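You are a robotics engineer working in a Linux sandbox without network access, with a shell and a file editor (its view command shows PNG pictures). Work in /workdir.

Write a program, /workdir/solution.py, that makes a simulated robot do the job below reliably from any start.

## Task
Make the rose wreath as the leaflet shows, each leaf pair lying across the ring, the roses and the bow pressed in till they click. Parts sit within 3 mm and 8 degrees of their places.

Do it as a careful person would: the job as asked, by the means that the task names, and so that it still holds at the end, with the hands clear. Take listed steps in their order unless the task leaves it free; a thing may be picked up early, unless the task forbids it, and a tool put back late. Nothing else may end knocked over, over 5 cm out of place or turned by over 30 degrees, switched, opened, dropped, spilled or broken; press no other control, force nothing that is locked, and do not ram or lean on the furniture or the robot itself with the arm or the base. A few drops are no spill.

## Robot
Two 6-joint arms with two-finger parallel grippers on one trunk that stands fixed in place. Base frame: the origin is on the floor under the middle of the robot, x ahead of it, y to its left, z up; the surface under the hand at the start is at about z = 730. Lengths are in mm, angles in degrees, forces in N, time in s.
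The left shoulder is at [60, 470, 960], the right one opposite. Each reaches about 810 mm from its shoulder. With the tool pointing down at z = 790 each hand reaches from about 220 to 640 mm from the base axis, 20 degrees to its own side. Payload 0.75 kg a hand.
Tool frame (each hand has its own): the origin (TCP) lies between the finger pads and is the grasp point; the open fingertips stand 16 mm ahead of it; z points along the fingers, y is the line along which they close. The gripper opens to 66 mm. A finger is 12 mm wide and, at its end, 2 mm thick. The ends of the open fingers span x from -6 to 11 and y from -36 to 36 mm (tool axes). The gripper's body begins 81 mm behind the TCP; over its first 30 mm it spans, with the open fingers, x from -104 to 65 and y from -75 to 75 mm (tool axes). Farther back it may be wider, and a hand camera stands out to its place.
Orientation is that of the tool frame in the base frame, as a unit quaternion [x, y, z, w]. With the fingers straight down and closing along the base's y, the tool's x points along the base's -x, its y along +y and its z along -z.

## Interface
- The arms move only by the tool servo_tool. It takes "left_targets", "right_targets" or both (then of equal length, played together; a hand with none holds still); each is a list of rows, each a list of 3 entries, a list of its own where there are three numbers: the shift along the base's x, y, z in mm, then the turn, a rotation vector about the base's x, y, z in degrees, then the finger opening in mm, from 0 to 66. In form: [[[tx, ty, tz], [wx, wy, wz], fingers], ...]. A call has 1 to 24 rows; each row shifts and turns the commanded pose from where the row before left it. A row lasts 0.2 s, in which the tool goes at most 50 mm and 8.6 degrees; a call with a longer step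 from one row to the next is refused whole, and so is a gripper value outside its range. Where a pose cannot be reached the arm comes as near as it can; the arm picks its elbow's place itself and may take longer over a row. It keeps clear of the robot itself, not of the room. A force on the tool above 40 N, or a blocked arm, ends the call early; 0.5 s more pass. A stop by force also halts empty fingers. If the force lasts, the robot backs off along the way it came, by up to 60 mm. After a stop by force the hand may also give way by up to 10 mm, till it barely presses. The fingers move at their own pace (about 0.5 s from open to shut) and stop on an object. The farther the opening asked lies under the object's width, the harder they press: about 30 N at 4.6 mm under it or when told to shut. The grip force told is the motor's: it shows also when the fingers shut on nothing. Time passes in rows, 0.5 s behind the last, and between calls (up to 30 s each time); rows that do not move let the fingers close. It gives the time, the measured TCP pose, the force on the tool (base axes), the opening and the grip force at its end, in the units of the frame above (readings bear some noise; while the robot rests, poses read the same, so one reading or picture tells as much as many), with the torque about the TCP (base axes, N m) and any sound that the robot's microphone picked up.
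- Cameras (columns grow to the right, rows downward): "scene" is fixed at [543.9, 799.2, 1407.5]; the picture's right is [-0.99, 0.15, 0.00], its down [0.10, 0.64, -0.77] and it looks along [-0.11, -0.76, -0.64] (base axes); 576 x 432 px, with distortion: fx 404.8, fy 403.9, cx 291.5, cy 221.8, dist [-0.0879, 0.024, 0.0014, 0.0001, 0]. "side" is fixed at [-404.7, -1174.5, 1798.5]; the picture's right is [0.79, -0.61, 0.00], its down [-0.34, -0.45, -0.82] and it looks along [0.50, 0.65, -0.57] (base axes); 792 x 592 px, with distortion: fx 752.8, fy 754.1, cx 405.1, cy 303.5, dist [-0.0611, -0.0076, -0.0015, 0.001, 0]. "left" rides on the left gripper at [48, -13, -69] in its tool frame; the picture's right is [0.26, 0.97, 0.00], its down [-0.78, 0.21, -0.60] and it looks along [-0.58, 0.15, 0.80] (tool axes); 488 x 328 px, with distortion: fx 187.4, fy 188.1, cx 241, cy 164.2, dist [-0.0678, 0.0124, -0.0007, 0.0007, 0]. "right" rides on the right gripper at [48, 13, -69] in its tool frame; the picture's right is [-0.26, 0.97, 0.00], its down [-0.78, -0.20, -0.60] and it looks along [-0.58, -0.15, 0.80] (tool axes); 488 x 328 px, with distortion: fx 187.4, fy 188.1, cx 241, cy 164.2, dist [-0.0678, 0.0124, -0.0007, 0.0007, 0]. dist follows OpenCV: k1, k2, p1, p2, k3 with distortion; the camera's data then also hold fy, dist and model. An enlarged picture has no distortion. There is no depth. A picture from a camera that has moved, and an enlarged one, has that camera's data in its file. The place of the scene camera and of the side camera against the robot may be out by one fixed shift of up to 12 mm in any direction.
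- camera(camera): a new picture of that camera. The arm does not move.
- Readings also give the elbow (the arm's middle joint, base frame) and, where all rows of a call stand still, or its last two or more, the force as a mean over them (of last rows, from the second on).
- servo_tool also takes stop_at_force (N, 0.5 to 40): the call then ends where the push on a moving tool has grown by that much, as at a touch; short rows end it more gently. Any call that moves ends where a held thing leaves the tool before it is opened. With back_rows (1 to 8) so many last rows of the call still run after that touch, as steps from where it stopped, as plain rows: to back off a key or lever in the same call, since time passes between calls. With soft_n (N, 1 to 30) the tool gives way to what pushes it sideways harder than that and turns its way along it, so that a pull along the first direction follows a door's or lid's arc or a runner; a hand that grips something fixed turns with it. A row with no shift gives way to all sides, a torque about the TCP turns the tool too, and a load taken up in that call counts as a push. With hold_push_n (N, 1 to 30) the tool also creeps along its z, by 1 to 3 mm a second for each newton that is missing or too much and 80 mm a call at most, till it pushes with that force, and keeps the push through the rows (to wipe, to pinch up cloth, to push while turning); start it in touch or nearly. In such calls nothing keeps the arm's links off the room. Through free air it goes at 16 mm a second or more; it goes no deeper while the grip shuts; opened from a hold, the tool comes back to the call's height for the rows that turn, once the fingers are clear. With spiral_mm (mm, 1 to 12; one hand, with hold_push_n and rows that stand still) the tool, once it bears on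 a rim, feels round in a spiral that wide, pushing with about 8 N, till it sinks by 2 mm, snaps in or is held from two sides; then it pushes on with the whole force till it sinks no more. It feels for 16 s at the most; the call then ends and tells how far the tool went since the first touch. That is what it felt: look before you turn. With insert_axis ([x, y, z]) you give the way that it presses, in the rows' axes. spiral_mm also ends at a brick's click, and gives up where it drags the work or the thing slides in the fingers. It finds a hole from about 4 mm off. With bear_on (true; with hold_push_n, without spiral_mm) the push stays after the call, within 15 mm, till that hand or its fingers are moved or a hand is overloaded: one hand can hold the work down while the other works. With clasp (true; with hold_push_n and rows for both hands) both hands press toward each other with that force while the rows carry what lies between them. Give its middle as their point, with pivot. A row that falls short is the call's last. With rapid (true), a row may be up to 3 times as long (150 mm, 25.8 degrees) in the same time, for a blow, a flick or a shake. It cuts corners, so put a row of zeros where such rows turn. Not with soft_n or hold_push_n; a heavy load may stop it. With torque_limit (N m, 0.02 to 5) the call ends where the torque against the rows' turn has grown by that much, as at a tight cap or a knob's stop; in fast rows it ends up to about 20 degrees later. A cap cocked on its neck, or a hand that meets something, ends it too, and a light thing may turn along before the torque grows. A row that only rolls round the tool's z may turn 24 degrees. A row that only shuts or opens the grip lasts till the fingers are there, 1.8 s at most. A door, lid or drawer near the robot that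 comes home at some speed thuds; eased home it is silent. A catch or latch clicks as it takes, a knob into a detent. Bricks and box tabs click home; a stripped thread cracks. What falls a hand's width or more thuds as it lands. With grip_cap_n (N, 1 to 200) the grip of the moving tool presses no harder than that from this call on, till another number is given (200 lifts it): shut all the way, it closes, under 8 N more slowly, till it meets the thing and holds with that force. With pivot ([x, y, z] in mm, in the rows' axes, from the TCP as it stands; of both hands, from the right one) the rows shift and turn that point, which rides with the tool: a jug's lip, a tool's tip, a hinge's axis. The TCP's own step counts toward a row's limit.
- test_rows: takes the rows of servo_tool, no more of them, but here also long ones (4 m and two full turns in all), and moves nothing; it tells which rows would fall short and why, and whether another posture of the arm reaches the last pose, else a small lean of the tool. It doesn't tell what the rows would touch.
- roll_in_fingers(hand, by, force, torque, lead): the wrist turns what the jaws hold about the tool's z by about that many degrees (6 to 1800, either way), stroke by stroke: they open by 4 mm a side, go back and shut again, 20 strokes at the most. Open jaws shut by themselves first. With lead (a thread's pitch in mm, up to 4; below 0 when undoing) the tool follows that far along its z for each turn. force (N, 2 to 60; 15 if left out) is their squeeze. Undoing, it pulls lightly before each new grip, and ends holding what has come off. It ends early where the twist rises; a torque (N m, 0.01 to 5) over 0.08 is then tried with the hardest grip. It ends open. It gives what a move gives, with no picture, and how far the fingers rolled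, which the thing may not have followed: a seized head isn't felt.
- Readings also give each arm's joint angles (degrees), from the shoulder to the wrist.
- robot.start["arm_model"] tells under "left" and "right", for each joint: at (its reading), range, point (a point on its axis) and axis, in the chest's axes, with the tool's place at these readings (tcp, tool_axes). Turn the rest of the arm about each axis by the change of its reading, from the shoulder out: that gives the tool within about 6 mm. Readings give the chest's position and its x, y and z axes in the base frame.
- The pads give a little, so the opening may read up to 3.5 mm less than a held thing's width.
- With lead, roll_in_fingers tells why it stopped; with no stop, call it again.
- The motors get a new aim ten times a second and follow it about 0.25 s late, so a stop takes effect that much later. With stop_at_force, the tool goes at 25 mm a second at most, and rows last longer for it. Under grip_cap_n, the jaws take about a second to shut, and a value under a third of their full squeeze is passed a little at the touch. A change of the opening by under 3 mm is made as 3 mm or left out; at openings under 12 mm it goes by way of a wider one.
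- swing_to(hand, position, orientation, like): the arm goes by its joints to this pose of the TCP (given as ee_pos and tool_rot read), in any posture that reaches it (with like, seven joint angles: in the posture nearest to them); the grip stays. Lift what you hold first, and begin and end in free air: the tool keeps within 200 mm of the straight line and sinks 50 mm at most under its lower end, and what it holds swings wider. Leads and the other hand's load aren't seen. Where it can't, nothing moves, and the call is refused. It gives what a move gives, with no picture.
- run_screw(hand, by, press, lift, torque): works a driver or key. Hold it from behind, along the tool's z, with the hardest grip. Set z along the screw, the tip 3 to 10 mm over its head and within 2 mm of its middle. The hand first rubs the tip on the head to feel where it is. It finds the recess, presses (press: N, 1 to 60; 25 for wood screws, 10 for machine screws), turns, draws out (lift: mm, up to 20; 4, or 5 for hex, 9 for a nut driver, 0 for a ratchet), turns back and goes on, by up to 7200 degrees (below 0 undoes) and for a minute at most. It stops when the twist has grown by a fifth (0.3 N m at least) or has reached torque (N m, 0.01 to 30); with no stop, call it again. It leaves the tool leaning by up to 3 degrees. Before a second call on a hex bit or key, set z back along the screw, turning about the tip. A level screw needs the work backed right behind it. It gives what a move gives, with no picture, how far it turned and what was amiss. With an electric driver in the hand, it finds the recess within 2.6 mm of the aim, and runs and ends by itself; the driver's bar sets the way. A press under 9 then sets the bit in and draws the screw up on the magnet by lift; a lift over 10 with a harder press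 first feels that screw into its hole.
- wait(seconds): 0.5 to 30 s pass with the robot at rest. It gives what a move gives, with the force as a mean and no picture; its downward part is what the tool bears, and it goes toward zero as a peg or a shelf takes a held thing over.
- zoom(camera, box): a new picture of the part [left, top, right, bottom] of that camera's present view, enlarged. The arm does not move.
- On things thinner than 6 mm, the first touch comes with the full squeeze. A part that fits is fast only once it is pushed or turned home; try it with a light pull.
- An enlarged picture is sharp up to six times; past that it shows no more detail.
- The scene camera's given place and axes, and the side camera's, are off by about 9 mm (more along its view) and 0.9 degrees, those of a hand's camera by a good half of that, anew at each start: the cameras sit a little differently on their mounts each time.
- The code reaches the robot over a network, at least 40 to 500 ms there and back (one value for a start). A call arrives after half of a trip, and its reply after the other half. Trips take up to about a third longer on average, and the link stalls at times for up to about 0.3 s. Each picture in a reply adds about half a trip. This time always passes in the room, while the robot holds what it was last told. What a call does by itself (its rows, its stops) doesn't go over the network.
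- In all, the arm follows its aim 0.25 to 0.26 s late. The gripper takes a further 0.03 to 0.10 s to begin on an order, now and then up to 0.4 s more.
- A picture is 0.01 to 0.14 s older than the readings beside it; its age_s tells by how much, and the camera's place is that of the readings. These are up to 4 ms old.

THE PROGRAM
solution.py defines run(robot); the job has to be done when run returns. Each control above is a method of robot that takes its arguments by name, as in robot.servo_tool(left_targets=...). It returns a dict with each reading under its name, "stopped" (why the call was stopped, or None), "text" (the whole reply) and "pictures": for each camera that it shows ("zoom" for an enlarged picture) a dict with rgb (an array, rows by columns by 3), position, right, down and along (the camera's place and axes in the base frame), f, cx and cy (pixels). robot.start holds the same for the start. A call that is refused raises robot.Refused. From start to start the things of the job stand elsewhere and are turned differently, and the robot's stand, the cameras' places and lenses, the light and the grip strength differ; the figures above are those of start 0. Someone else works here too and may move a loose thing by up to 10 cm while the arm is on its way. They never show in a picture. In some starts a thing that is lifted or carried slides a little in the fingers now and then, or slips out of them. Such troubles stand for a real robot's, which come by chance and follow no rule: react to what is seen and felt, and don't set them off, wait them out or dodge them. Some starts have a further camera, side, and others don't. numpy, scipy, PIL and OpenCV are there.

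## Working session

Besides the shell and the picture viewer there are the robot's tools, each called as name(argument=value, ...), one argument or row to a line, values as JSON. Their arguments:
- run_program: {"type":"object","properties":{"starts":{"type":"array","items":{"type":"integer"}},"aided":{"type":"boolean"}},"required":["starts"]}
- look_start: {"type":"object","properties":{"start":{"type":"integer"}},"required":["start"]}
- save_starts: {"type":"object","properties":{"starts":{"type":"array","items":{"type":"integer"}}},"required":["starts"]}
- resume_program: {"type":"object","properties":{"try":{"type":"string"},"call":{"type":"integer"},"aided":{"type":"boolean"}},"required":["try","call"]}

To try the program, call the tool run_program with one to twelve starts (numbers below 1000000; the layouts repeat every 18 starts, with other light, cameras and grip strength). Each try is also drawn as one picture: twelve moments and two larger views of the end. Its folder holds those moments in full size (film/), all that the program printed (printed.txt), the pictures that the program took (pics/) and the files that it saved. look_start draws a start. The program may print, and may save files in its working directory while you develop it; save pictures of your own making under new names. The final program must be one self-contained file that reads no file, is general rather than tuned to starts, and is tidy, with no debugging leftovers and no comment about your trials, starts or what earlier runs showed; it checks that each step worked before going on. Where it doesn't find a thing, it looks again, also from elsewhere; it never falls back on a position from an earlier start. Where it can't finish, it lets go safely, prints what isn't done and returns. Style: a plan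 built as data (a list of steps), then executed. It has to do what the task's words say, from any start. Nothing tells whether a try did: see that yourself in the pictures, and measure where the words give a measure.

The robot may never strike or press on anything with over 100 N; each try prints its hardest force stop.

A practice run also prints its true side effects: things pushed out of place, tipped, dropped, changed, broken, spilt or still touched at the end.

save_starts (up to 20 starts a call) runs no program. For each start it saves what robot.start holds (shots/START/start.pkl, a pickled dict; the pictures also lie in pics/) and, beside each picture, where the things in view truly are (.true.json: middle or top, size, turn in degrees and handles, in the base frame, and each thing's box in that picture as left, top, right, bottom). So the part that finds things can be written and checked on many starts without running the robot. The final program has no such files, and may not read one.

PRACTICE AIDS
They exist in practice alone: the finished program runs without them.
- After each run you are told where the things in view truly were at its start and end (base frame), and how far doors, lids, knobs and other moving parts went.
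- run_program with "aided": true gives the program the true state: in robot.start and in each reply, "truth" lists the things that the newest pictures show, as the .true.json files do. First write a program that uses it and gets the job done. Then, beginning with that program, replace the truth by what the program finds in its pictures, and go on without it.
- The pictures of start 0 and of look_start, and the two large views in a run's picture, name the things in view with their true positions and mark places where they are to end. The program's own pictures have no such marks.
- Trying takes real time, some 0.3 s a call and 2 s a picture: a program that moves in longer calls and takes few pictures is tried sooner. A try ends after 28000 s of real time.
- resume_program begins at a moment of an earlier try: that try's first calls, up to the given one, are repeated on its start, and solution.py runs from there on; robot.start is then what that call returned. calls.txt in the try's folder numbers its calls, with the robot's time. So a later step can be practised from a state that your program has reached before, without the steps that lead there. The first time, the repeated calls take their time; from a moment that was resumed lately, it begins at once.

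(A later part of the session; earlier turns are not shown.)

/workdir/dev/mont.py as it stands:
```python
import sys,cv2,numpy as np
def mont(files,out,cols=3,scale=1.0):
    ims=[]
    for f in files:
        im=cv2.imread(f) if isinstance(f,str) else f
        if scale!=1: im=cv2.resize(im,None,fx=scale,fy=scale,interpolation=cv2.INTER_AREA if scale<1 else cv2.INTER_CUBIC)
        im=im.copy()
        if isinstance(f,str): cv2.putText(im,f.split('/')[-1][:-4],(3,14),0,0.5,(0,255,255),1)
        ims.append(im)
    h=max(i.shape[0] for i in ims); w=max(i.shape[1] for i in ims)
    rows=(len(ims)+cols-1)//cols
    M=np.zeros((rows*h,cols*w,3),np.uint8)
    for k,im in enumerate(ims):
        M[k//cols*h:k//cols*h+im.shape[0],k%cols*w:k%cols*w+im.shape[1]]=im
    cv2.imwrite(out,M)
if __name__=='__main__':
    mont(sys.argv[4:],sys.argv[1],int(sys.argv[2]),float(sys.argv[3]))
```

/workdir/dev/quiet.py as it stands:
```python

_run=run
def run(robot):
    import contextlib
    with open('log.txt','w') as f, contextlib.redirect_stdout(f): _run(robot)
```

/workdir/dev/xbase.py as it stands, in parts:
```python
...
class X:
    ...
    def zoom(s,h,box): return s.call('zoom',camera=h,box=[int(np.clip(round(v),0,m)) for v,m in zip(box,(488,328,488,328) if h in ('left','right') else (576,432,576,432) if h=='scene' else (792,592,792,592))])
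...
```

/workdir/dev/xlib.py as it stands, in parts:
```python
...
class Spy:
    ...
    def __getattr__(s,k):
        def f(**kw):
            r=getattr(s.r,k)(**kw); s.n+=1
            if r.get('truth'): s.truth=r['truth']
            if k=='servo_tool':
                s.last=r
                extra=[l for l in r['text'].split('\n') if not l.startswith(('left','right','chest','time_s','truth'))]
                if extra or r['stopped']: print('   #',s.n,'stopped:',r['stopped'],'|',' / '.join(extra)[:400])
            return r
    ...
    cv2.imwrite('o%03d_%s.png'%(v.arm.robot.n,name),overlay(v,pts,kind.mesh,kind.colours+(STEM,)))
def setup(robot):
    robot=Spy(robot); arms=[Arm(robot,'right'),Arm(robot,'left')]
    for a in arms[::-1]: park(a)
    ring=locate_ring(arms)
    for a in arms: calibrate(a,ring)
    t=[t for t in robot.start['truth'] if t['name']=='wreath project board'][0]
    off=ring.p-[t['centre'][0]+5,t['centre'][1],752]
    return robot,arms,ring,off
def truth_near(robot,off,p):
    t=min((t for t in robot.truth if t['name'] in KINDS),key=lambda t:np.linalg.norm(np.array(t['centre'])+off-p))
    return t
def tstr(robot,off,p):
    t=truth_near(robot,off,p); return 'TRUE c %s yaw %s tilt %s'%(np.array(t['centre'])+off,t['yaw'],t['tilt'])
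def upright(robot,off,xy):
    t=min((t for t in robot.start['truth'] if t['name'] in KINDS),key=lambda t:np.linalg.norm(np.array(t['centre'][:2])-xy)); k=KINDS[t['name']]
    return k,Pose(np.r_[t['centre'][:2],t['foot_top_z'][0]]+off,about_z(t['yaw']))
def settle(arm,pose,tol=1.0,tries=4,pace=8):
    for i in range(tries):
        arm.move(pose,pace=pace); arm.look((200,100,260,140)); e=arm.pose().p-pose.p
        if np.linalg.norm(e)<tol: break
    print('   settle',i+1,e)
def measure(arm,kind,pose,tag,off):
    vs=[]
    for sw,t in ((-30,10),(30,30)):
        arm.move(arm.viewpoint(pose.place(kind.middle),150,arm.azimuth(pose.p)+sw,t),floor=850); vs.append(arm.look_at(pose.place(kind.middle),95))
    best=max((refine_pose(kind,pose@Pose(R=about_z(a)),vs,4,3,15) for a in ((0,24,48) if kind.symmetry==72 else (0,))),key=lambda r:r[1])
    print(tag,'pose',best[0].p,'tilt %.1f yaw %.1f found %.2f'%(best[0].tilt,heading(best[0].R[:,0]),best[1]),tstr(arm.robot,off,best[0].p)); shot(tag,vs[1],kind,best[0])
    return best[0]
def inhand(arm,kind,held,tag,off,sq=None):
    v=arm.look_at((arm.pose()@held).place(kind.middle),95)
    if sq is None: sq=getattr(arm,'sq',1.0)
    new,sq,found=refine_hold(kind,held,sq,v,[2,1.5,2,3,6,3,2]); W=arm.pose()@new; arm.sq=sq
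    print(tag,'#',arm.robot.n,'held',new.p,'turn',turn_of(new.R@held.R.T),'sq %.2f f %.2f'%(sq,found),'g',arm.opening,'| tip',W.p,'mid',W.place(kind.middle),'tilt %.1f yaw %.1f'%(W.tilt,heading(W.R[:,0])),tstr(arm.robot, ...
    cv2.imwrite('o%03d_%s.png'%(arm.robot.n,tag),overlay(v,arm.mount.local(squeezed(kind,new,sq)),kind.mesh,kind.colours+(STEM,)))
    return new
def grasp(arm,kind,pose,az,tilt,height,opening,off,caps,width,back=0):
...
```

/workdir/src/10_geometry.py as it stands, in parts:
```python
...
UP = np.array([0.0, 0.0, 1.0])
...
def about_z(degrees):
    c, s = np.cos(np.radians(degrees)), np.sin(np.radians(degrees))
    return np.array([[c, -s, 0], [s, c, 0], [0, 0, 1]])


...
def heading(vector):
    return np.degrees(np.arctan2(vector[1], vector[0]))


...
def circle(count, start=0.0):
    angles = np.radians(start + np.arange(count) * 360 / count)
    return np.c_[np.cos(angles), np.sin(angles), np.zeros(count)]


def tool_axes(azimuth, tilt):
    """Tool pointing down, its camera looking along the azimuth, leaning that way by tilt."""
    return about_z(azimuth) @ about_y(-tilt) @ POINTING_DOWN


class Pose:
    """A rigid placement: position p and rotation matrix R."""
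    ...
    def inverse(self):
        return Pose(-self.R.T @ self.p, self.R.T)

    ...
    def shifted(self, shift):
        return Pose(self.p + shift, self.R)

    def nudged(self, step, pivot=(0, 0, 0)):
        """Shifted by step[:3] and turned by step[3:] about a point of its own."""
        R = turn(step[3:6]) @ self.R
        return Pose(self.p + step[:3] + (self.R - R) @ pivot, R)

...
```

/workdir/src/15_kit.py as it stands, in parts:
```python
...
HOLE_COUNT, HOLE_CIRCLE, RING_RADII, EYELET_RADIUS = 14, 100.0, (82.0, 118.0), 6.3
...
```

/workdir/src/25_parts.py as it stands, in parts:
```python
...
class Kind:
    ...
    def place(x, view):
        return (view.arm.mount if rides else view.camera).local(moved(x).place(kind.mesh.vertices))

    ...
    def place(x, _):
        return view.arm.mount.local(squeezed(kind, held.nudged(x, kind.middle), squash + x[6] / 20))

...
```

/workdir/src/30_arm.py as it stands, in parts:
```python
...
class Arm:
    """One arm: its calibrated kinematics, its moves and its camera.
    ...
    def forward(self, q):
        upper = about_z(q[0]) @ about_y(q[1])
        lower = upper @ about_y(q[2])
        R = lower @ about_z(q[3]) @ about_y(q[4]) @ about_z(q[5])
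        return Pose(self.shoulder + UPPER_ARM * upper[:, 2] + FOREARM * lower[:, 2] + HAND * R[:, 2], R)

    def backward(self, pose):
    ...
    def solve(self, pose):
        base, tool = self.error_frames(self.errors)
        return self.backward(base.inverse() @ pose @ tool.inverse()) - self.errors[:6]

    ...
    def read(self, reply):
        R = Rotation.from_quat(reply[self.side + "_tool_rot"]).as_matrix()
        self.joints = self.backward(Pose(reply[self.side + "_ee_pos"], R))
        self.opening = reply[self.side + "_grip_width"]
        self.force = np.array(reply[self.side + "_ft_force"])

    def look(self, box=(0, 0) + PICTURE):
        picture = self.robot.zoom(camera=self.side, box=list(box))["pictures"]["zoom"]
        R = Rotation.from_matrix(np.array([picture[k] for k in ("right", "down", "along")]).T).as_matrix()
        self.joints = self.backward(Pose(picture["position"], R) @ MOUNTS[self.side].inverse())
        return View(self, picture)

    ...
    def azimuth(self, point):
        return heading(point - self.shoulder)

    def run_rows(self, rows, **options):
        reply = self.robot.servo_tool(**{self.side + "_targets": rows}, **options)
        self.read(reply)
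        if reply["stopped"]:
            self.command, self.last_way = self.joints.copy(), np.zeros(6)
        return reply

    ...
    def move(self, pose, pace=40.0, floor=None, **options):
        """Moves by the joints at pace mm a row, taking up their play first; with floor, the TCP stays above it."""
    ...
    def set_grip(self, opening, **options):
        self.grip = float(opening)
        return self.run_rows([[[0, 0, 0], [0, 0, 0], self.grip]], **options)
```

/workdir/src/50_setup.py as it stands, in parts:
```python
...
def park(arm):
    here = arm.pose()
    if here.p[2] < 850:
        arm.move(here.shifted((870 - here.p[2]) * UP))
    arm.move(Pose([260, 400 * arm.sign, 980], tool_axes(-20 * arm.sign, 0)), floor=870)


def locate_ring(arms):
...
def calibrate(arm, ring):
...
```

```bash
cd /workdir; cat runs/013_start0/log.txt | tail -n +8
```

```text
calls 64
leaf pose [ 463.5 -215.3  738.3] tilt 1.0 yaw -89.8 found 0.92 TRUE c [ 463.4 -215.   755. ] yaw -90.0 tilt 0
   settle 1 [-0.1  0.7  1.7]
   settle 2 [-1.2 -0.1 -0.8]
open # 76 held [ 2.3 -1.  36.8] turn [-1.3  0.3  0.2] sq 0.99 f 0.83 g 30.0 | tip [ 462.8 -215.4  738.7] mid [ 462.9 -215.5  759.7] tilt 0.3 yaw -90.0 TRUE c [ 463.4 -215.   755. ] yaw -90.0 tilt 0
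   cap 3 width 6.6 force 19.4
shut # 78 held [ 3.8  0.2 38.4] turn [-1.1  1.7  0.7] sq 0.60 f 0.82 g 6.6 | tip [ 463.3 -215.9  739.1] mid [ 463.8 -215.3  760.1] tilt 2.1 yaw -90.8 TRUE c [ 464.4 -215.   755. ] yaw -90.0 tilt 0
   cap 6 width 6.6 force 19.2
shut # 80 held [ 3.9  0.2 38.3] turn [-0.1 -0.3  0.2] sq 0.60 f 0.84 g 6.6 | tip [ 463.4 -215.9  739.2] mid [ 463.9 -215.5  760.2] tilt 1.9 yaw -91.0 TRUE c [ 464.4 -215.   756. ] yaw -90.0 tilt 0
   cap 10 width 6.6 force 19.7
shut # 82 held [ 4.1  0.4 38.1] turn [-0.6  0.9  0.3] sq 0.60 f 0.83 g 6.6 | tip [ 463.3 -216.1  739.4] mid [ 464.1 -215.3  760.4] tilt 2.9 yaw -91.3 TRUE c [ 465.4 -215.   756. ] yaw -90.0 tilt 0
lifted # 84 held [ 4.5  0.6 38.9] turn [-0.2  1.7 -0.3] sq 0.60 f 0.83 g 6.6 | tip [ 463.4 -215.2  784.2] mid [ 464.2 -214.   805.1] tilt 4.1 yaw -90.8 TRUE c [ 465.4 -214.   801. ] yaw -90.0 tilt 1
   no eyelet
over # 87 held [ 4.8  0.7 38.3] turn [-0.2  1.   0.6] sq 0.60 f 0.78 g 6.6 | tip [ 432.5 -113.3  793.3] mid [ 432.6 -113.   814.3] tilt 0.7 yaw -103.4 TRUE c [ 433.4 -113.   809. ] yaw -102.0 tilt 5
   settle 2 [-1.2  0.2 -0.4]
   settle 2 [ 0.1  0.8 -0.4]
near # 96 held [ 3.6  0.1 38. ] turn [ 1.4 -4.6 -0.3] sq 0.61 f 0.84 g 6.6 | tip [438.1 -85.5 755.9] mid [437.2 -87.1 776.8] tilt 5.0 yaw -102.3 TRUE c [438.4 -86.  771. ] yaw -101.0 tilt 6
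   F [ 3.   3.8 -3.4]
down # 98 held [ 2.6  0.3 38.3] turn [ 0.6 -2.8 -1.6] sq 0.63 f 0.85 g 6.6 | tip [439.6 -86.  752.2] mid [438.2 -88.5 773. ] tilt 7.9 yaw -100.8 TRUE c [439.4 -88.  768. ] yaw -101.0 tilt 6
   F [1.2 0.  3.6]
down # 100 held [ 2.8  0.4 38.4] turn [-0.2 -0.5 -1.2] sq 0.64 f 0.84 g 6.7 | tip [440.1 -84.3 752.1] mid [438.9 -87.2 772.9] tilt 8.6 yaw -99.7 TRUE c [440.4 -87.  768. ] yaw -102.0 tilt 2
   F [-5.1 -3.9  8.8]
down # 102 held [ 3.5 -0.7 39.7] turn [-1.   6.1 -1.1] sq 0.65 f 0.68 g 6.7 | tip [442.9 -77.7 748.5] mid [442.  -78.8 769.4] tilt 3.9 yaw -98.0 TRUE c [441.4 -82.  768. ] yaw -103.0 tilt 16
   F [ 0.4  1.9 14.3]
down # 104 held [ 1.9 -1.  36.7] turn [ 1.4 -2.8  3.9] sq 0.67 f 0.78 g 6.7 | tip [437.5 -84.8 734.1] mid [436.7 -86.3 755.1] tilt 4.6 yaw -102.5 TRUE c [436.4 -88.  756. ] yaw -105.0 tilt 8
   F [2.4 3.7 8.9]
placed pose [436.7 -89.2 738.6] tilt 0.9 yaw -105.1 found 0.91 TRUE c [436.4 -89.  755. ] yaw -105.0 tilt 0
leaf pose [ 525.6 -215.7  738.1] tilt 1.2 yaw -89.8 found 0.93 TRUE c [ 525.4 -215.   755. ] yaw -90.0 tilt 0
   settle 2 [-0.2  0.7  1.5]
   settle 1 [ 1.2 -0.2 -0.1]
open # 122 held [ 3.3  1.3 36.5] turn [-0.4  0.5 -0.1] sq 0.99 f 0.92 g 29.9 | tip [ 525.  -215.5  738.5] mid [ 524.8 -215.6  759.5] tilt 0.6 yaw -89.6 TRUE c [ 525.4 -215.   755. ] yaw -90.0 tilt 0
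   cap 10 width 8.0 force 10.8
shut # 124 held [ 1.8 -0.  35.2] turn [-0.  -1.1  0.3] sq 0.68 f 0.86 g 8.0 | tip [ 525.7 -216.   738.6] mid [ 525.3 -216.4  759.6] tilt 1.3 yaw -89.9 TRUE c [ 526.4 -216.   756. ] yaw -90.0 tilt 1
lifted # 126 held [ 1.8 -0.1 34.9] turn [-0.3  0.6  0.3] sq 0.67 f 0.79 g 7.9 | tip [ 527.3 -216.9  783.8] mid [ 527.2 -217.1  804.8] tilt 0.7 yaw -90.4 TRUE c [ 527.4 -216.   800. ] yaw -90.0 tilt 1
   no eyelet
over # 129 held [ 1.7 -0.  34.8] turn [-0.1 -0.8 -0.3] sq 0.67 f 0.85 g 7.9 | tip [398.2 -39.6 810.1] mid [398.3 -39.2 831.1] tilt 1.1 yaw 26.0 TRUE c [398.4 -39.  826. ] yaw 26.0 tilt 1
   settle 2 [-0.5  0.5 -0.7]
   settle 4 [-0.3  2.2 -0.2]
near # 142 held [ 1.7  0.2 34.9] turn [-0.3 -0.1 -0.2] sq 0.68 f 0.86 g 7.9 | tip [369.3 -31.2 755.7] mid [369.2 -31.2 776.7] tilt 0.2 yaw 26.1 TRUE c [369.4 -31.  771. ] yaw 26.0 tilt 1
   F [ 3.1  4.3 -2. ]
down # 144 held [ 1.6  0.3 34.9] turn [-0.2 -0.2 -0.2] sq 0.68 f 0.86 g 7.9 | tip [370.  -33.4 752.3] mid [370.1 -33.4 773.3] tilt 0.4 yaw 25.8 TRUE c [370.4 -33.  768. ] yaw 25.0 tilt 1
   F [0.7 1.5 5.4]
down # 146 held [ 1.7  0.6 34.6] turn [-0.5  0.2  0.3] sq 0.68 f 0.86 g 8.0 | tip [371.  -31.7 752.4] mid [371.  -31.6 773.4] tilt 0.4 yaw 25.6 TRUE c [371.4 -31.  768. ] yaw 25.0 tilt 2
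   F [-4.8 -6.8  9.9]
down # 148 held [ 0.1  0.5 33.3] turn [ 1.8 -4.3 -3.2] sq 0.88 f 0.84 g 9.9 | tip [370.8 -31.5 751.4] mid [372.1 -32.4 772.3] tilt 4.3 yaw 29.0 TRUE c [372.4 -31.  767. ] yaw 28.0 tilt 3
   F [-2.  -2.7 19.4]
down # 150 held [-2.8  0.7 33.2] turn [ 0.  -7.7 -3.3] sq 0.98 f 0.84 g 11.2 | tip [369.7 -29.  749.2] mid [373.5 -30.8 769.7] tilt 11.6 yaw 33.0 TRUE c [373.4 -30.  765. ] yaw 32.0 tilt 7
   F [-2.1 -6.6 25.2]
placed pose [368.8 -34.4 738.9] tilt 0.6 yaw 32.5 found 0.90 TRUE c [368.4 -34.  755. ] yaw 32.0 tilt 0
rose pose [353.7 284.5 738.2] tilt 0.3 yaw -87.1 found 0.87 TRUE c [354.4 284.  759. ] yaw -90.0 tilt 0
   settle 1 [0.6 0.1 1.2]
   settle 1 [0.2 0.9 0.3]
open # 168 held [ 2.4 -0.6 40. ] turn [-0.1  0.5 -0.7] sq 1.01 f 0.86 g 62.0 | tip [353.6 284.8 738.4] mid [353.6 284.7 766.4] tilt 0.3 yaw -86.4 TRUE c [354.4 284.  759. ] yaw -90.0 tilt 0
   cap 3 width 36.3 force 4.7
shut # 170 held [ 1.9 -0.4 39.3] turn [ 0.  -0.6  1.1] sq 0.84 f 0.78 g 36.3 | tip [353.9 284.3 738.5] mid [353.6 284.3 766.5] tilt 0.6 yaw -87.5 TRUE c [354.4 284.  759. ] yaw -91.0 tilt 0
   cap 6 width 34.6 force 4.3
shut # 172 held [ 2.  -0.2 39.3] turn [-0.4  0.2  0.1] sq 0.81 f 0.79 g 34.6 | tip [353.6 284.5 738.3] mid [353.3 284.3 766.3] tilt 0.8 yaw -87.9 TRUE c [354.4 284.  759. ] yaw -91.0 tilt 0
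   cap 10 width 31.4 force 8.1
shut # 174 held [ 1.9 -0.2 39.1] turn [ 0.  -0.5  0.5] sq 0.73 f 0.78 g 31.4 | tip [353.9 284.5 738.5] mid [353.4 284.4 766.5] tilt 1.1 yaw -88.1 TRUE c [354.4 284.  759. ] yaw -91.0 tilt 0
   cap 15 width 27.7 force 12.8
shut # 176 held [ 2.1  0.  39. ] turn [-0.2  0.3 -0.2] sq 0.65 f 0.82 g 27.7 | tip [353.9 284.7 738.7] mid [353.4 284.4 766.7] tilt 1.1 yaw -88.0 TRUE c [354.4 284.  759. ] yaw -91.0 tilt 0
lifted # 178 held [ 1.3 -0.1 39. ] turn [ 0.4 -1.2  0.1] sq 0.65 f 0.83 g 27.7 | tip [355.5 284.2 785.4] mid [354.6 284.3 813.4] tilt 1.8 yaw -88.3 TRUE c [355.4 283.  806. ] yaw -91.0 tilt 1
   no eyelet
over # 181 held [ 1.6 -0.6 38.9] turn [0.9 0.5 0.1] sq 0.65 f 0.83 g 27.7 | tip [375.9 112.4 790.5] mid [376.7 112.3 818.5] tilt 1.6 yaw -103.8 TRUE c [376.4 111.  810. ] yaw -107.0 tilt 1
   settle 1 [ 0.  -0.4 -0.8]
   settle 4 [ 0.1 -0.2  0.7]
near # 192 held [ 1.5 -0.7 38.9] turn [ 0.3 -0.   0.1] sq 0.65 f 0.82 g 27.7 | tip [397.3  87.9 756.7] mid [397.3  88.  784.7] tilt 0.3 yaw -104.9 TRUE c [397.4  87.  776. ] yaw -108.0 tilt 1
   F [ 4.1 -5.7 -2.4]
down # 194 held [ 1.6 -0.7 38.8] turn [-0.  -0.2 -0.3] sq 0.65 f 0.81 g 27.7 | tip [396.4  88.1 751.2] mid [396.4  88.2 779.2] tilt 0.3 yaw -104.2 TRUE c [396.4  88.  770. ] yaw -107.0 tilt 1
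   F [-0.8  0.6  2.7]
down # 196 held [ 2.3 -1.  38.2] turn [-0.3  0.9  0.2] sq 0.96 f 0.84 g 41.6 | tip [394.5  89.3 744.6] mid [394.8  89.  772.6] tilt 1.1 yaw -104.5 TRUE c [395.4  88.  763. ] yaw -107.0 tilt 0
   F [-2.6  2.7  0.5]
down # 198 held [ 1.9 -0.8 38.7] turn [-0.1 -0.4  0.4] sq 0.98 f 0.85 g 42.1 | tip [395.8  88.9 742.1] mid [395.9  88.7 770.1] tilt 0.5 yaw -105.2 TRUE c [396.4  88.  761. ] yaw -108.0 tilt 0
   F [-3.1  1.6  0.6]
down # 200 held [ 1.5 -0.9 39.1] turn [ 0.4 -0.4 -0.4] sq 0.99 f 0.83 g 42.1 | tip [398.   86.7 740.3] mid [398.   87.  768.3] tilt 0.4 yaw -104.4 TRUE c [398.4  87.  760. ] yaw -107.0 tilt 1
   F [-6.2  6.4  3.3]
down # 202 held [ 2.1 -1.1 38.7] turn [0.3 1.  0.2] sq 0.98 f 0.85 g 42.1 | tip [398.5  86.3 740.3] mid [398.7  86.5 768.3] tilt 0.6 yaw -104.6 TRUE c [399.4  86.  760. ] yaw -107.0 tilt 0
   F [-4.1  4.9 12.1]
placed pose [398.5  87.1 740.5] tilt 0.6 yaw -34.4 found 0.88 TRUE c [398.4  87.  760. ] yaw -109.0 tilt 0
rose pose [353.3 365.  737.8] tilt 0.5 yaw -87.1 found 0.86 TRUE c [354.4 364.  759. ] yaw -90.0 tilt 0
   settle 2 [-0.2  0.1 -0.2]
   settle 1 [-1.  -0.1  0.2]
open # 220 held [ 2.   0.6 35.7] turn [ 0.5 -0.  -0.4] sq 1.00 f 0.85 g 62.0 | tip [353.  365.  738.3] mid [353.  365.  766.3] tilt 0.1 yaw -86.7 TRUE c [354.4 364.  759. ] yaw -90.0 tilt 0
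   cap 20 width 26.2 force 15.4
shut # 222 held [-0.9 -0.7 33.4] turn [ 1.3 -2.2  0.1] sq 0.65 f 0.72 g 26.2 | tip [354.2 363.7 739.1] mid [353.5 364.5 767.1] tilt 2.1 yaw -86.6 TRUE c [354.4 364.  760. ] yaw -88.0 tilt 2
lifted # 224 held [-0.5 -0.8 33.3] turn [ 0.2  1.  -0.6] sq 0.64 f 0.79 g 25.7 | tip [355.7 363.7 788.4] mid [355.4 364.3 816.4] tilt 1.4 yaw -86.0 TRUE c [356.4 363.  809. ] yaw -88.0 tilt 2
   no eyelet
over # 227 held [ 0.7 -1.5 32.5] turn [ 1.2  1.5 -0.7] sq 0.64 f 0.83 g 25.7 | tip [457.  128.7 783.6] mid [458.2 128.3 811.6] tilt 2.5 yaw -105.8 TRUE c [458.4 127.  803. ] yaw -109.0 tilt 2
   settle 1 [-0.5 -0.3 -1.6]
   settle 4 [-2.8  0.6  0.8]
near # 238 held [ 1.  -1.4 32.6] turn [-0.1  1.  -0.5] sq 0.64 f 0.79 g 25.7 | tip [478.4 108.5 756.7] mid [479.  108.1 784.7] tilt 1.5 yaw -106.5 TRUE c [479.4 107.  776. ] yaw -110.0 tilt 0
   F [ 4.4 -3.1 -1.1]
   # 239 stopped: stopped in row 3 (left hand): it sank and bears again, or is held from two sides; the commanded pose is now the measured one | the left tool went since the first touch: [1.5, -1.3, -15.0] / stopped in row 3 (left hand): it sank and bears again, or is held from two sides; the commanded pose is now the measured one
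pushed # 240 held [ 2.6 -1.4 31.1] turn [1.  4.7 0.2] sq 0.67 f 0.81 g 24.8 | tip [484.  103.3 737.2] mid [485.8 102.6 765.1] tilt 3.8 yaw -107.0 TRUE c [483.4 103.  760. ] yaw -109.0 tilt 8
   F [-0.5  1.6  4.3]
placed pose [482.5 105.3 738.9] tilt 0.8 yaw -35.4 found 0.89 TRUE c [482.4 105.  759. ] yaw -110.0 tilt 0
```

```bash
cd /workdir; sed -n 192,203p runs/013_start0/calls.txt | cut -c1-200;  sed -n 236,242p runs/013_start0/calls.txt | cut -c1-200; cat > solution.py <<'EOF'
def run(robot):
    def show(r):
        print([k for k in r if not k.startswith(('left','right','chest'))], r['left_ee_pos'], r['left_ft_force'], r['left_grip_width'], r['left_gripper_force'])
        print('\n'.join(l for l in r['text'].split('\n') if not l.startswith(('right','chest','truth','left_')))[:600])
        for t in r.get('truth') or []:
            if 'rose' in t['name'] and abs(t['centre'][1]-95)<10: print(t)
    show(robot.servo_tool(left_targets=[[[0,0,0],[0,0,0],0]]*3,hold_push_n=20,spiral_mm=5,insert_axis=[0,0,-1]))
    show(robot.servo_tool(left_targets=[[[0,0,0],[0,0,0],0]]*8,hold_push_n=28,insert_axis=[0,0,-1]))
    show(robot.servo_tool(left_targets=[[[0,0,3],[0,0,0],0]]*8))
    show(robot.zoom(camera='left',box=[100,50,400,250])|robot.servo_tool(left_targets=[[[0,0,0],[0,0,0],0]]))
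EOF
```

```text
192 236.5 s zoom
193 238.2 s servo_tool
194 238.2 s zoom
195 240.3 s servo_tool
196 240.3 s zoom
197 241.6 s servo_tool
198 241.6 s zoom
199 243.1 s servo_tool
200 243.1 s zoom
201 244.8 s servo_tool
202 244.8 s zoom
203 245.8 s servo_tool
236 286.7 s servo_tool
237 286.8 s zoom
238 286.8 s zoom
239 291.3 s servo_tool
240 291.3 s zoom
241 292.4 s servo_tool
242 294.5 s servo_tool
```

resume_program(
  try="013_start0",
  call=238,
  aided=true,
)

```text
start 0: the program ran to its end; ended at 297 s after 5 calls; force stops 0; side effects: wreath ring is still touched; wreath rose is still touched; picture: runs/014_start0/film.png
truly, at the start (base frame, mm): leaf pair middle [381.0, -189.0, 745.0], turned 33.0 degrees; leaf pair middle [593.0, -223.0, 752.0], turned 122.0 degrees; leaf pair middle [473.0, -225.0, 755.0], turned -90.0 degrees; leaf pair middle [535.0, -225.0, 755.0], turned -90.0 degrees; leaf pair middle [378.0, -376.0, 752.0], turned 96.0 degrees; leaf pair middle [496.0, -418.0, 746.0], turned -13.0 degrees; leaf pair middle [548.0, -360.0, 752.0], turned 12.0 degrees; ribbon bow middle [541.0, 198.0, 747.0], turned 152.0 degrees; pink rose middle [364.0, 355.0, 759.0], turned -90.0 degrees; red rose middle [578.0, 372.0, 756.0], turned -16.0 degrees; pink rose middle [499.0, 444.0, 750.0], turned -116.0 degrees; pink rose middle [364.0, 275.0, 759.0], turned -90.0 degrees; red rose middle [401.0, 448.0, 750.0], turned 36.0 degrees; pink rose middle [578.0, 276.0, 756.0], turned 130.0 degrees; wreath ring middle [483.0, 0.0, 744.0], turned -90.0 degrees; wreath project board middle [464.0, 0.0, 741.0], turned -90.0 degrees
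truly, at the end (base frame, mm): leaf pair middle [382.0, -189.0, 745.0], turned 33.0 degrees; leaf pair middle [594.0, -224.0, 752.0], turned 122.0 degrees; leaf pair middle [448.0, -100.0, 755.0], turned -106.0 degrees; leaf pair middle [380.0, -45.0, 755.0], turned 32.0 degrees; leaf pair middle [379.0, -377.0, 752.0], turned 96.0 degrees; leaf pair middle [496.0, -418.0, 746.0], turned -13.0 degrees; leaf pair middle [549.0, -361.0, 752.0], turned 12.0 degrees; ribbon bow middle [542.0, 197.0, 747.0], turned 152.0 degrees; pink rose middle [496.0, 91.0, 761.0], turned -110.0 degrees; red rose middle [578.0, 371.0, 756.0], turned -16.0 degrees; pink rose middle [499.0, 444.0, 750.0], turned -116.0 degrees; pink rose middle [409.0, 76.0, 760.0], turned -109.0 degrees; red rose middle [401.0, 448.0, 750.0], turned 36.0 degrees; pink rose middle [579.0, 275.0, 756.0], turned 130.0 degrees; wreath project board middle [465.0, -1.0, 741.0], turned -90.0 degrees; wreath ring middle [484.0, -3.0, 744.0], turned -90.0 degrees
['stopped', 'text', 'time_s', 'the left tool went since the first touch', 'stopped in row 3 (left hand)', 'truth', 'pictures'] [495.3, 97.0, 771.3] [-0.9, 0.0, 4.3] 24.6 16.6
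time_s: 291.5
left joints allow a turn about the tool's z of: [170.0, -170.0]
the left tool went since the first touch: [1.2, -0.9, -14.7]
stopped in row 3 (left hand): it sank and bears again, or is held from two sides; the commanded pose is now the measured one
{'name': 'pink rose', 'centre': [492.0, 93.0, 760.0], 'size': [44.0, 44.0, 39.0], 'yaw': -109.0, 'tilt': 8, 'foot_top_z': [736.0, 783.0]}
['stopped', 'text', 'time_s', 'truth', 'pictures'] [499.5, 94.1, 771.1] [-12.0, 10.2, 28.1] 24.6 15.8
time_s: 293.6
left joints allow a turn about the tool's z of: [170.0, -170.0]
{'name': 'pink rose', 'centre': [495.0, 91.0, 760.0], 'size': [44.0, 44.0, 39.0], 'yaw': -110.0, 'tilt': 13, 'foot_top_z': [735.0, 785.0]}
['stopped', 'text', 'time_s', 'truth', 'pictures'] [499.8, 94.2, 771.4] [-0.9, -0.3, 7.1] 24.6 16.3
time_s: 295.8
left joints allow a turn about the tool's z of: [170.0, -170.0]
{'name': 'pink rose', 'centre': [496.0, 91.0, 761.0], 'size': [44.0, 44.0, 39.0], 'yaw': -110.0, 'tilt': 14, 'foot_top_z': [735.0, 786.0]}
['stopped', 'text', '1.53 times; it has an f, cx and cy of its own', 'truth', 'pictures', 'time_s'] [499.7, 94.4, 771.4] [-1.0, 0.9, 5.1] 24.5 16.2
time_s: 296.7
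left joints allow a turn about the tool's z of: [170.0, -170.0]
{'name': 'pink rose', 'centre': [496.0, 91.0, 761.0], 'size': [44.0, 44.0, 39.0], 'yaw': -110.0, 'tilt': 14, 'foot_top_z': [735.0, 786.0]}
```

```bash
cd /workdir; python - <<'EOF'
s=open('/workdir/dev/xlib.py').read()
i=s.index('def setup'); j=s.index('def truth_near')
s=s[:i]+'''def setup(robot):
    import os
    n=os.getcwd().split('start')[-1]; cache='/workdir/tmp/cal_%s.pkl'%n; now=robot.start
    robot=Spy(robot)
    if os.path.exists(cache):
        d=pickle.load(open(cache,'rb')); robot.start=d['start']; arms=[Arm(robot,'right'),Arm(robot,'left')]
        r=robot.servo_tool(left_targets=[[[0,0,0],[0,0,0],now.get('left_grip_width',66)]])
        for a in arms:
            a.errors,p,R,a.colour_gain=d[a.side]; a.mount=Pose(p,R); a.read(r); a.command=a.joints.copy()
        if r['time_s']<5:
            for a in arms[::-1]: park(a)
        return robot,arms,Pose(*d['ring']),d['off']
    arms=[Arm(robot,'right'),Arm(robot,'left')]
    for a in arms[::-1]: park(a)
    ring=locate_ring(arms)
    for a in arms: calibrate(a,ring)
    t=[t for t in robot.start['truth'] if t['name']=='wreath project board'][0]
    off=ring.p-[t['centre'][0]+5,t['centre'][1],752]
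    d={a.side:(a.errors,a.mount.p,a.mount.R,a.colour_gain) for a in arms}; d.update(start=robot.start,ring=(ring.p,ring.R),off=off)
    pickle.dump(d,open(cache,'wb'))
    return robot,arms,ring,off
'''+s[j:]
s=s.replace("if not l.startswith(('left','right','chest','time_s','truth'))]","if not l.startswith(('left','right','chest','time_s','truth','stopped in'))]")
s=s.replace("r['stopped'],'|'","(r['stopped'] or '')[:110],'|'")
open('/workdir/dev/xlib.py','w').write(s)
EOF
cat > dev/x4.py <<'EOF'
def rep(arm,off,p,tag):
    arm.look((200,100,260,140)); t=truth_near(arm.robot,off,p); T=arm.pose()
    ringt=[t for t in arm.robot.truth if t['name']=='wreath ring']
    print('  ',tag,'tips',T.place([2.5,0,16]),'F',arm.force,'g',arm.opening,'TRUE',np.array(t['centre'])+off,t['tilt'],t['yaw'],t['foot_top_z'],ringt[0]['centre'] if ringt else '')
def run(robot):
    robot,(R,L),ring,off=setup(robot); holes=ring.place(HOLE_CIRCLE*circle(14)); arm=L
    for xy,k,height,caps in (((364,275),5,26,(10,)),((364,355),3,26,(30,))):
        kind,pose=upright(robot,off,xy); pose=measure(arm,kind,pose,'rose',off)
        held=grasp(arm,kind,pose,arm.azimuth(pose.p),0,height,62,off,caps,42)
        W=arm.pose()@held; goal=Pose(holes[k],about_z(heading(W.R[:,0])+arm.azimuth(holes[k])-arm.azimuth(pose.p)))
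        T=goal@held.inverse(); arm.move(T.shifted(30*UP),floor=850); held=inhand(arm,kind,held,'over',off); T=goal@held.inverse()
        settle(arm,T.shifted(14*UP),2); settle(arm,T.shifted(4*UP),1,pace=3); held=inhand(arm,kind,held,'near',off); print('   F',arm.force)
        arm.run_rows([[[0,0,0],[0,0,0],0]]*3,hold_push_n=8 if k==5 else 25,spiral_mm=5,insert_axis=[0,0,-1]); held=inhand(arm,kind,held,'pushed',off); rep(arm,off,holes[k],'pushed')
        arm.set_grip(62); rep(arm,off,holes[k],'open'); arm.move(arm.pose().shifted(50*UP),pace=10)
        P=measure(arm,kind,goal.shifted(-13*UP),'placed',off); arm.set_grip(8)
        Rr=tool_axes(arm.azimuth(P.p),0); T=Pose(P.place(39*UP)-Rr@[2.5,0,16],Rr)
        arm.move(T.shifted(30*UP),floor=850); settle(arm,T.shifted(6*UP),1.5)
        for i in range(9):
            r=arm.run_rows([[[0,0,-4/3],[0,0,0],arm.grip]]*3); arm.command=arm.backward(arm.forward(arm.command).shifted(-4*UP)); rep(arm,off,holes[k],'press%d'%i)
            if arm.force[2]>30: break
        arm.run_rows([[[0,0,8],[0,0,0],arm.grip]]*8); arm.command=arm.joints.copy(); arm.last_way*=0
        arm.grip=66; measure(arm,kind,goal.shifted(-13*UP),'pressed',off)
    park(L)
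EOF
cat src/*.py dev/xlib.py dev/x4.py dev/quiet.py > solution.py
```

```text
(no output)
```

run_program(
  starts=[0],
  aided=true,
)

```text
start 0: the program ran to its end; ended at 281 s after 216 calls; force stops 0; side effects: none; picture: runs/015_start0/film.png
truly, at the start (base frame, mm): leaf pair middle [381.0, -189.0, 745.0], turned 33.0 degrees; leaf pair middle [593.0, -223.0, 752.0], turned 122.0 degrees; leaf pair middle [473.0, -225.0, 755.0], turned -90.0 degrees; leaf pair middle [535.0, -225.0, 755.0], turned -90.0 degrees; leaf pair middle [378.0, -376.0, 752.0], turned 96.0 degrees; leaf pair middle [496.0, -418.0, 746.0], turned -13.0 degrees; leaf pair middle [548.0, -360.0, 752.0], turned 12.0 degrees; ribbon bow middle [541.0, 198.0, 747.0], turned 152.0 degrees; pink rose middle [364.0, 355.0, 759.0], turned -90.0 degrees; red rose middle [578.0, 372.0, 756.0], turned -16.0 degrees; pink rose middle [499.0, 444.0, 750.0], turned -116.0 degrees; pink rose middle [364.0, 275.0, 759.0], turned -90.0 degrees; red rose middle [401.0, 448.0, 750.0], turned 36.0 degrees; pink rose middle [578.0, 276.0, 756.0], turned 130.0 degrees; wreath ring middle [483.0, 0.0, 744.0], turned -90.0 degrees; wreath project board middle [464.0, 0.0, 741.0], turned -90.0 degrees
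truly, at the end (base frame, mm): leaf pair middle [380.0, -189.0, 745.0], turned 33.0 degrees; leaf pair middle [592.0, -224.0, 752.0], turned 122.0 degrees; leaf pair middle [472.0, -226.0, 755.0], turned -90.0 degrees; leaf pair middle [534.0, -226.0, 755.0], turned -90.0 degrees; leaf pair middle [378.0, -377.0, 752.0], turned 96.0 degrees; leaf pair middle [496.0, -418.0, 746.0], turned -13.0 degrees; leaf pair middle [548.0, -361.0, 752.0], turned 12.0 degrees; ribbon bow middle [540.0, 198.0, 747.0], turned 152.0 degrees; pink rose middle [364.0, 362.0, 764.0], turned -63.0 degrees; red rose middle [577.0, 371.0, 756.0], turned -16.0 degrees; pink rose middle [499.0, 444.0, 750.0], turned -116.0 degrees; pink rose middle [363.0, 274.0, 759.0], turned -89.0 degrees; red rose middle [401.0, 448.0, 750.0], turned 36.0 degrees; pink rose middle [578.0, 275.0, 756.0], turned 130.0 degrees
```

```bash
cd /workdir; cat runs/015_start0/log.txt | tail -n +8 | grep -v settle
```

```text
rose pose [353.6 284.7 738.2] tilt 0.3 yaw -86.9 found 0.87 TRUE c [354.6 284.9 759. ] yaw -90.0 tilt 0
open # 80 held [ 5.4  0.8 44.9] turn [ 0.2  0.1 -0.2] sq 1.00 f 0.87 g 62.0 | tip [353.3 284.8 738.4] mid [353.3 284.9 766.4] tilt 0.2 yaw -86.7 TRUE c [354.6 284.9 759. ] yaw -90.0 tilt 0
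   cap 10 width 0.0 force 4.6
shut # 82 held [ 5.5  1.6 44.6] turn [-0.1  0.2  0. ] sq 0.06 f 0.03 g 0.0 | tip [359.8 285.5 744.8] mid [359.4 285.7 772.8] tilt 1.0 yaw -86.0 TRUE c [354.6 283.9 757. ] yaw -90.0 tilt 1
lifted # 84 held [ 7.3  4.4 43.5] turn [-0.8  2.9  0.6] sq 0.24 f 0.21 g 0.0 | tip [354.9 292.3 784. ] mid [356.2 291.  811.9] tilt 3.8 yaw -86.6 TRUE c [353.6 283.9 759. ] yaw -89.0 tilt 0
over # 86 held [ 7.   4.7 43.4] turn [-0.1 -0.4  0. ] sq 0.24 f 0.01 g 0.0 | tip [394.4  89.8 771.2] mid [394.4  89.6 799.2] tilt 0.4 yaw -103.1 TRUE c [531.6 207.9 747. ] yaw 152.0 tilt 22
near # 101 held [ 7.   5.7 43.2] turn [-0.3  0.1  0. ] sq 0.23 f 0.02 g 0.0 | tip [398.3  91.5 755.8] mid [398.3  91.1 783.8] tilt 0.9 yaw -102.7 TRUE c [531.6 207.9 747. ] yaw 152.0 tilt 22
   F [-4.2  5.   0.4]
   # 102 stopped:  | the left tool went since the first touch: [-3.8, 2.8, -0.3]
pushed # 103 held [ 7.   5.7 43.2] turn [0. 0. 0.] sq 0.23 f 0.00 g 0.0 | tip [397.7  89.9 724.2] mid [396.7  90.3 752.1] tilt 2.2 yaw -102.0 TRUE c [531.6 207.9 747. ] yaw 152.0 tilt 22
   pushed tips [395.   84.7 751.7] F [ 9.5 -3.4  8.1] g 0.0 TRUE [531.6 207.9 747. ] 22 152.0 [721.0, 774.0] [481.0, 1.0, 744.0]
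   open tips [380.   74.6 752.2] F [ 0.9 -0.8  7.8] g 62.0 TRUE [531.6 207.9 747. ] 22 152.0 [721.0, 774.0] [480.0, 1.0, 744.0]
placed pose [397.2  88.1 739. ] tilt 0.0 yaw -102.8 found 0.00 TRUE c [531.6 207.9 747. ] yaw 152.0 tilt 22
   press0 tips [397.8  87.  783.8] F [ 3.2 -3.2 -1.1] g 7.5 TRUE [531.6 207.9 747. ] 22 152.0 [721.0, 774.0] [480.0, 1.0, 744.0]
   press1 tips [397.3  86.9 783.1] F [-1.3 -0.8  0.1] g 7.5 TRUE [531.6 207.9 747. ] 22 152.0 [721.0, 774.0] [480.0, 1.0, 744.0]
   press2 tips [397.8  86.  783.1] F [-0.6  0.7  0.8] g 7.5 TRUE [531.6 207.9 747. ] 22 152.0 [721.0, 774.0] [480.0, 1.0, 744.0]
   press3 tips [399.1  84.5 782.9] F [-0.2  0.5  1. ] g 7.5 TRUE [531.6 207.9 747. ] 22 152.0 [721.0, 774.0] [480.0, 1.0, 744.0]
   press4 tips [399.3  84.3 779.1] F [-1.2  1.5  1. ] g 7.5 TRUE [531.6 207.9 747. ] 22 152.0 [721.0, 774.0] [480.0, 1.0, 744.0]
   press5 tips [399.2  83.7 775.3] F [ 0.1 -0.4  2.1] g 7.5 TRUE [531.6 207.9 747. ] 22 152.0 [721.0, 774.0] [480.0, 1.0, 744.0]
   press6 tips [398.9  83.9 772. ] F [-0.2 -1.1  1.8] g 7.5 TRUE [531.6 207.9 747. ] 22 152.0 [721.0, 774.0] [480.0, 1.0, 744.0]
   press7 tips [399.   83.5 767.2] F [ 0.4 -1.   1.1] g 7.5 TRUE [531.6 207.9 747. ] 22 152.0 [721.0, 774.0] [480.0, 1.0, 744.0]
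   press8 tips [398.8  83.4 763.4] F [0.9 0.5 1. ] g 7.5 TRUE [531.6 207.9 747. ] 22 152.0 [721.0, 774.0] [480.0, 1.0, 744.0]
pressed pose [399.7  85.4 741.1] tilt 0.9 yaw -54.8 found 0.02 TRUE c [531.6 207.9 747. ] yaw 152.0 tilt 22
rose pose [353.2 365.1 737.7] tilt 0.5 yaw -86.8 found 0.87 TRUE c [354.6 364.9 759. ] yaw -90.0 tilt 0
open # 158 held [ 6.6 -0.2 44.1] turn [0.2 0.  0.3] sq 1.00 f 0.88 g 61.6 | tip [352.8 365.2 737.7] mid [352.9 365.  765.7] tilt 0.3 yaw -87.1 TRUE c [354.6 364.9 759. ] yaw -90.0 tilt 0
   cap 30 width 9.3 force 30.0
shut # 160 held [ 9.1  2.1 43.6] turn [ 0.4  0.5 -0.1] sq 0.40 f 0.37 g 9.3 | tip [362.2 370.6 748.1] mid [361.7 370.7 776.1] tilt 1.1 yaw -86.3 TRUE c [358.6 368.9 761. ] yaw -62.0 tilt 49
   # 161 stopped: stopped in row 4 (left hand): the held thing left the tool; the commanded pose is now the measured one | 
lifted # 162 held [15.9  4.8 43.5] turn [0.1 2.2 0.3] sq 0.48 f 0.40 g 0.0 | tip [348.  372.3 766. ] mid [349.5 371.9 794. ] tilt 3.2 yaw -86.9 TRUE c [355.6 371.9 764. ] yaw -64.0 tilt 57
over # 164 held [15.9  4.8 43.5] turn [0. 0. 0.] sq 0.48 f 0.00 g 0.0 | tip [480.4 112.8 768.2] mid [480.9 112.5 796.2] tilt 1.1 yaw -107.5 TRUE c [531.6 207.9 747. ] yaw 152.0 tilt 22
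near # 175 held [15.9  4.8 43.5] turn [0. 0. 0.] sq 0.48 f 0.00 g 0.0 | tip [482.5 108.  756. ] mid [482.5 107.9 784. ] tilt 0.1 yaw -107.8 TRUE c [531.6 207.9 747. ] yaw 152.0 tilt 22
   F [-6.3  4.7  0.3]
   # 176 stopped:  | the left tool went since the first touch: [-5.3, 2.3, 0.2]
pushed # 177 held [15.9  4.8 43.5] turn [0. 0. 0.] sq 0.48 f 0.00 g 0.0 | tip [481.5 107.9 723.5] mid [480.4 108.5 751.4] tilt 2.6 yaw -107.6 TRUE c [531.6 207.9 747. ] yaw 152.0 tilt 22
   pushed tips [486.3  97.3 752.1] F [ 8.8 -4.4  8.2] g 0.0 TRUE [531.6 207.9 747. ] 22 152.0 [721.0, 774.0] [480.0, 0.0, 744.0]
   open tips [475.9  98.8 742.3] F [2.  0.3 1. ] g 61.7 TRUE [530.6 207.9 747. ] 22 152.0 [721.0, 774.0] [480.0, -1.0, 744.0]
placed pose [481.8 107.4 739. ] tilt 0.0 yaw -107.9 found 0.00 TRUE c [530.6 207.9 747. ] yaw 152.0 tilt 22
   press0 tips [482.1 106.3 782.5] F [-2.8  2.7  1.2] g 8.7 TRUE [530.6 207.9 747. ] 22 152.0 [721.0, 774.0] [480.0, 0.0, 744.0]
   press1 tips [482.7 105.7 778.8] F [-2.6  2.2  2.3] g 8.7 TRUE [530.6 207.9 747. ] 22 152.0 [721.0, 774.0] [480.0, 0.0, 744.0]
   press2 tips [482.7 105.3 774.9] F [-3.   1.9  1.1] g 8.7 TRUE [530.6 207.9 747. ] 22 152.0 [721.0, 774.0] [480.0, 0.0, 744.0]
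   press3 tips [483.3 104.7 772.2] F [-0.1  0.2  1.7] g 8.7 TRUE [530.6 207.9 747. ] 22 152.0 [721.0, 774.0] [480.0, 0.0, 744.0]
   press4 tips [483.3 104.3 768.3] F [-0.7  1.4  1.9] g 8.7 TRUE [530.6 207.9 747. ] 22 152.0 [721.0, 774.0] [480.0, 0.0, 744.0]
   press5 tips [482.2 105.2 764.2] F [-0.9  1.5  1. ] g 8.7 TRUE [530.6 207.9 747. ] 22 152.0 [721.0, 774.0] [480.0, 0.0, 744.0]
   press6 tips [482.3 105.1 760.7] F [ 1.8 -1.4  2.2] g 8.7 TRUE [530.6 207.9 747. ] 22 152.0 [721.0, 774.0] [480.0, 0.0, 744.0]
   press7 tips [481.3 105.4 756. ] F [-3.1  1.6  0.3] g 8.7 TRUE [530.6 207.9 747. ] 22 152.0 [721.0, 774.0] [480.0, 0.0, 744.0]
   press8 tips [481.6 105.  751.4] F [-1.9  2.2  1.2] g 8.7 TRUE [530.6 207.9 747. ] 22 152.0 [721.0, 774.0] [480.0, 0.0, 744.0]
pressed pose [482.6 107.5 739.7] tilt 0.1 yaw -59.4 found 0.02 TRUE c [530.6 207.9 747. ] yaw 152.0 tilt 22
```

```bash
cd /workdir; grep -n -B3 "^open" runs/015_start0/log.txt | cut -c1-100; R=runs/015_start0; python dev/mont.py tmp/m1.png 3 1 $R/o080_open.png $R/o082_shut.png $R/o084_lifted.png $R/o158_open.png $R/o160_shut.png $R/o162_lifted.png
```

```text
8-rose pose [353.6 284.7 738.2] tilt 0.3 yaw -86.9 found 0.87 TRUE c [354.6 284.9 759. ] yaw -90.0 t
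9-   settle 2 [-1.2  0.5  0. ]
10-   settle 3 [ 1.3 -1.7  2.9]
11:open # 80 held [ 5.4  0.8 44.9] turn [ 0.2  0.1 -0.2] sq 1.00 f 0.87 g 62.0 | tip [353.3 284.8 73
--
36-rose pose [353.2 365.1 737.7] tilt 0.5 yaw -86.8 found 0.87 TRUE c [354.6 364.9 759. ] yaw -90.0 
37-   settle 3 [ 0.8 -0.5 -0. ]
38-   settle 3 [ 3.1 -0.7  2.2]
39:open # 158 held [ 6.6 -0.2 44.1] turn [0.2 0.  0.3] sq 1.00 f 0.88 g 61.6 | tip [352.8 365.2 737.
```

View /workdir/tmp/m1.png

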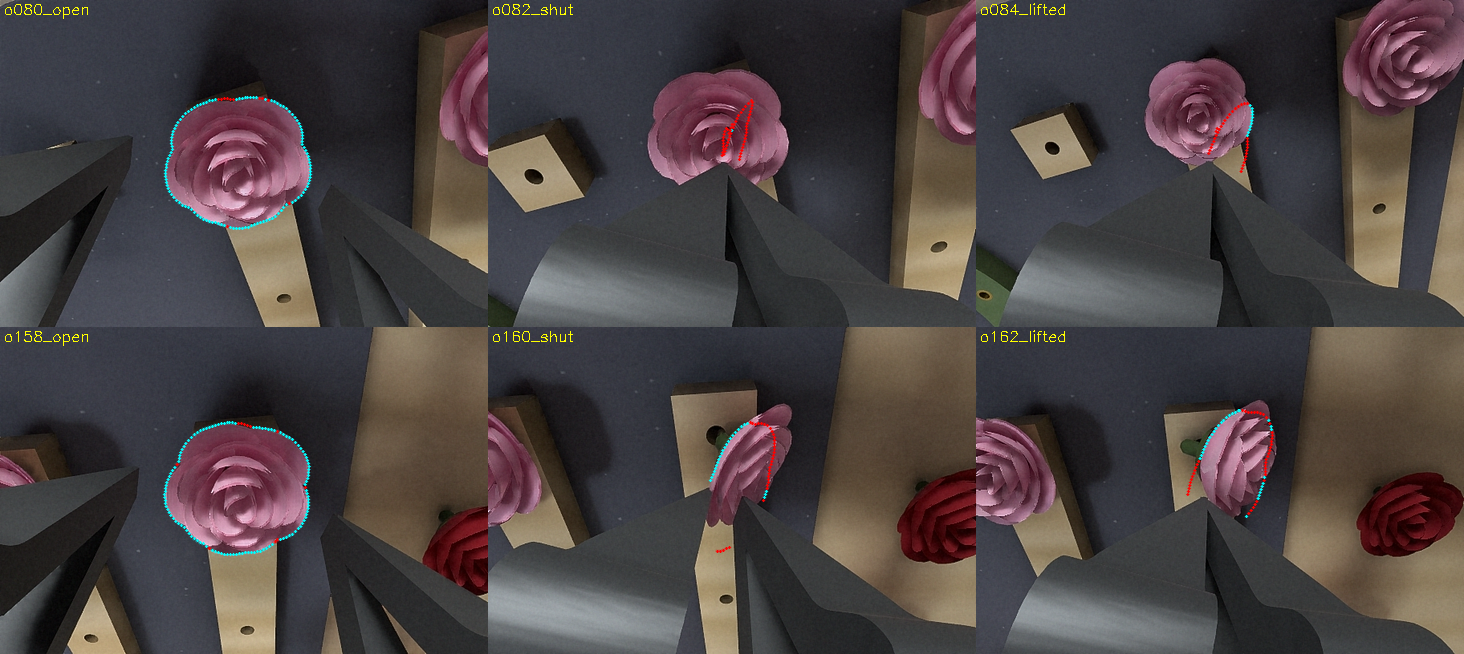

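```bash
cd /workdir; cat > dev/x5.py <<'EOF'
def run(robot):
    rng=np.random.default_rng(1); log=[]
    arms=[Arm(robot,'right'),Arm(robot,'left')]
    for a in arms[::-1]: park(a)
    def mv(a,P,tag,**kw):
        q0,c0=a.joints.copy(),a.command.copy(); a.move(P,**kw); q1=a.joints.copy(); a.look((200,100,260,140))
        log.append(dict(side=a.side,tag=tag,q0=q0,c0=c0,goal=a.solve(P),c1=a.command.copy(),q1=a.joints.copy(),qr=q1,err=a.pose().p-P.p))
    for a in arms:
        for x,y,t in ((380,300,0),(470,100,0),(520,0,30)):
            p=np.array([x,y*a.sign,830.]); P=Pose(p,tool_axes(a.azimuth(p)+rng.uniform(-40,40),t))
            mv(a,P.shifted(60*UP),'big'); mv(a,P.shifted(25*UP),'down',pace=8); mv(a,P,'down',pace=8)
            for i in range(3):
                Q=P.nudged(np.r_[rng.normal(0,3,3),rng.normal(0,1,3)])
                for j in range(3): mv(a,Q,'fine%d'%j,pace=8)
        park(a)
    pickle.dump(log,open('log.pkl','wb'))
EOF
cat src/*.py dev/xlib.py dev/x5.py dev/quiet.py > solution.py
```

```text
(no output)
```

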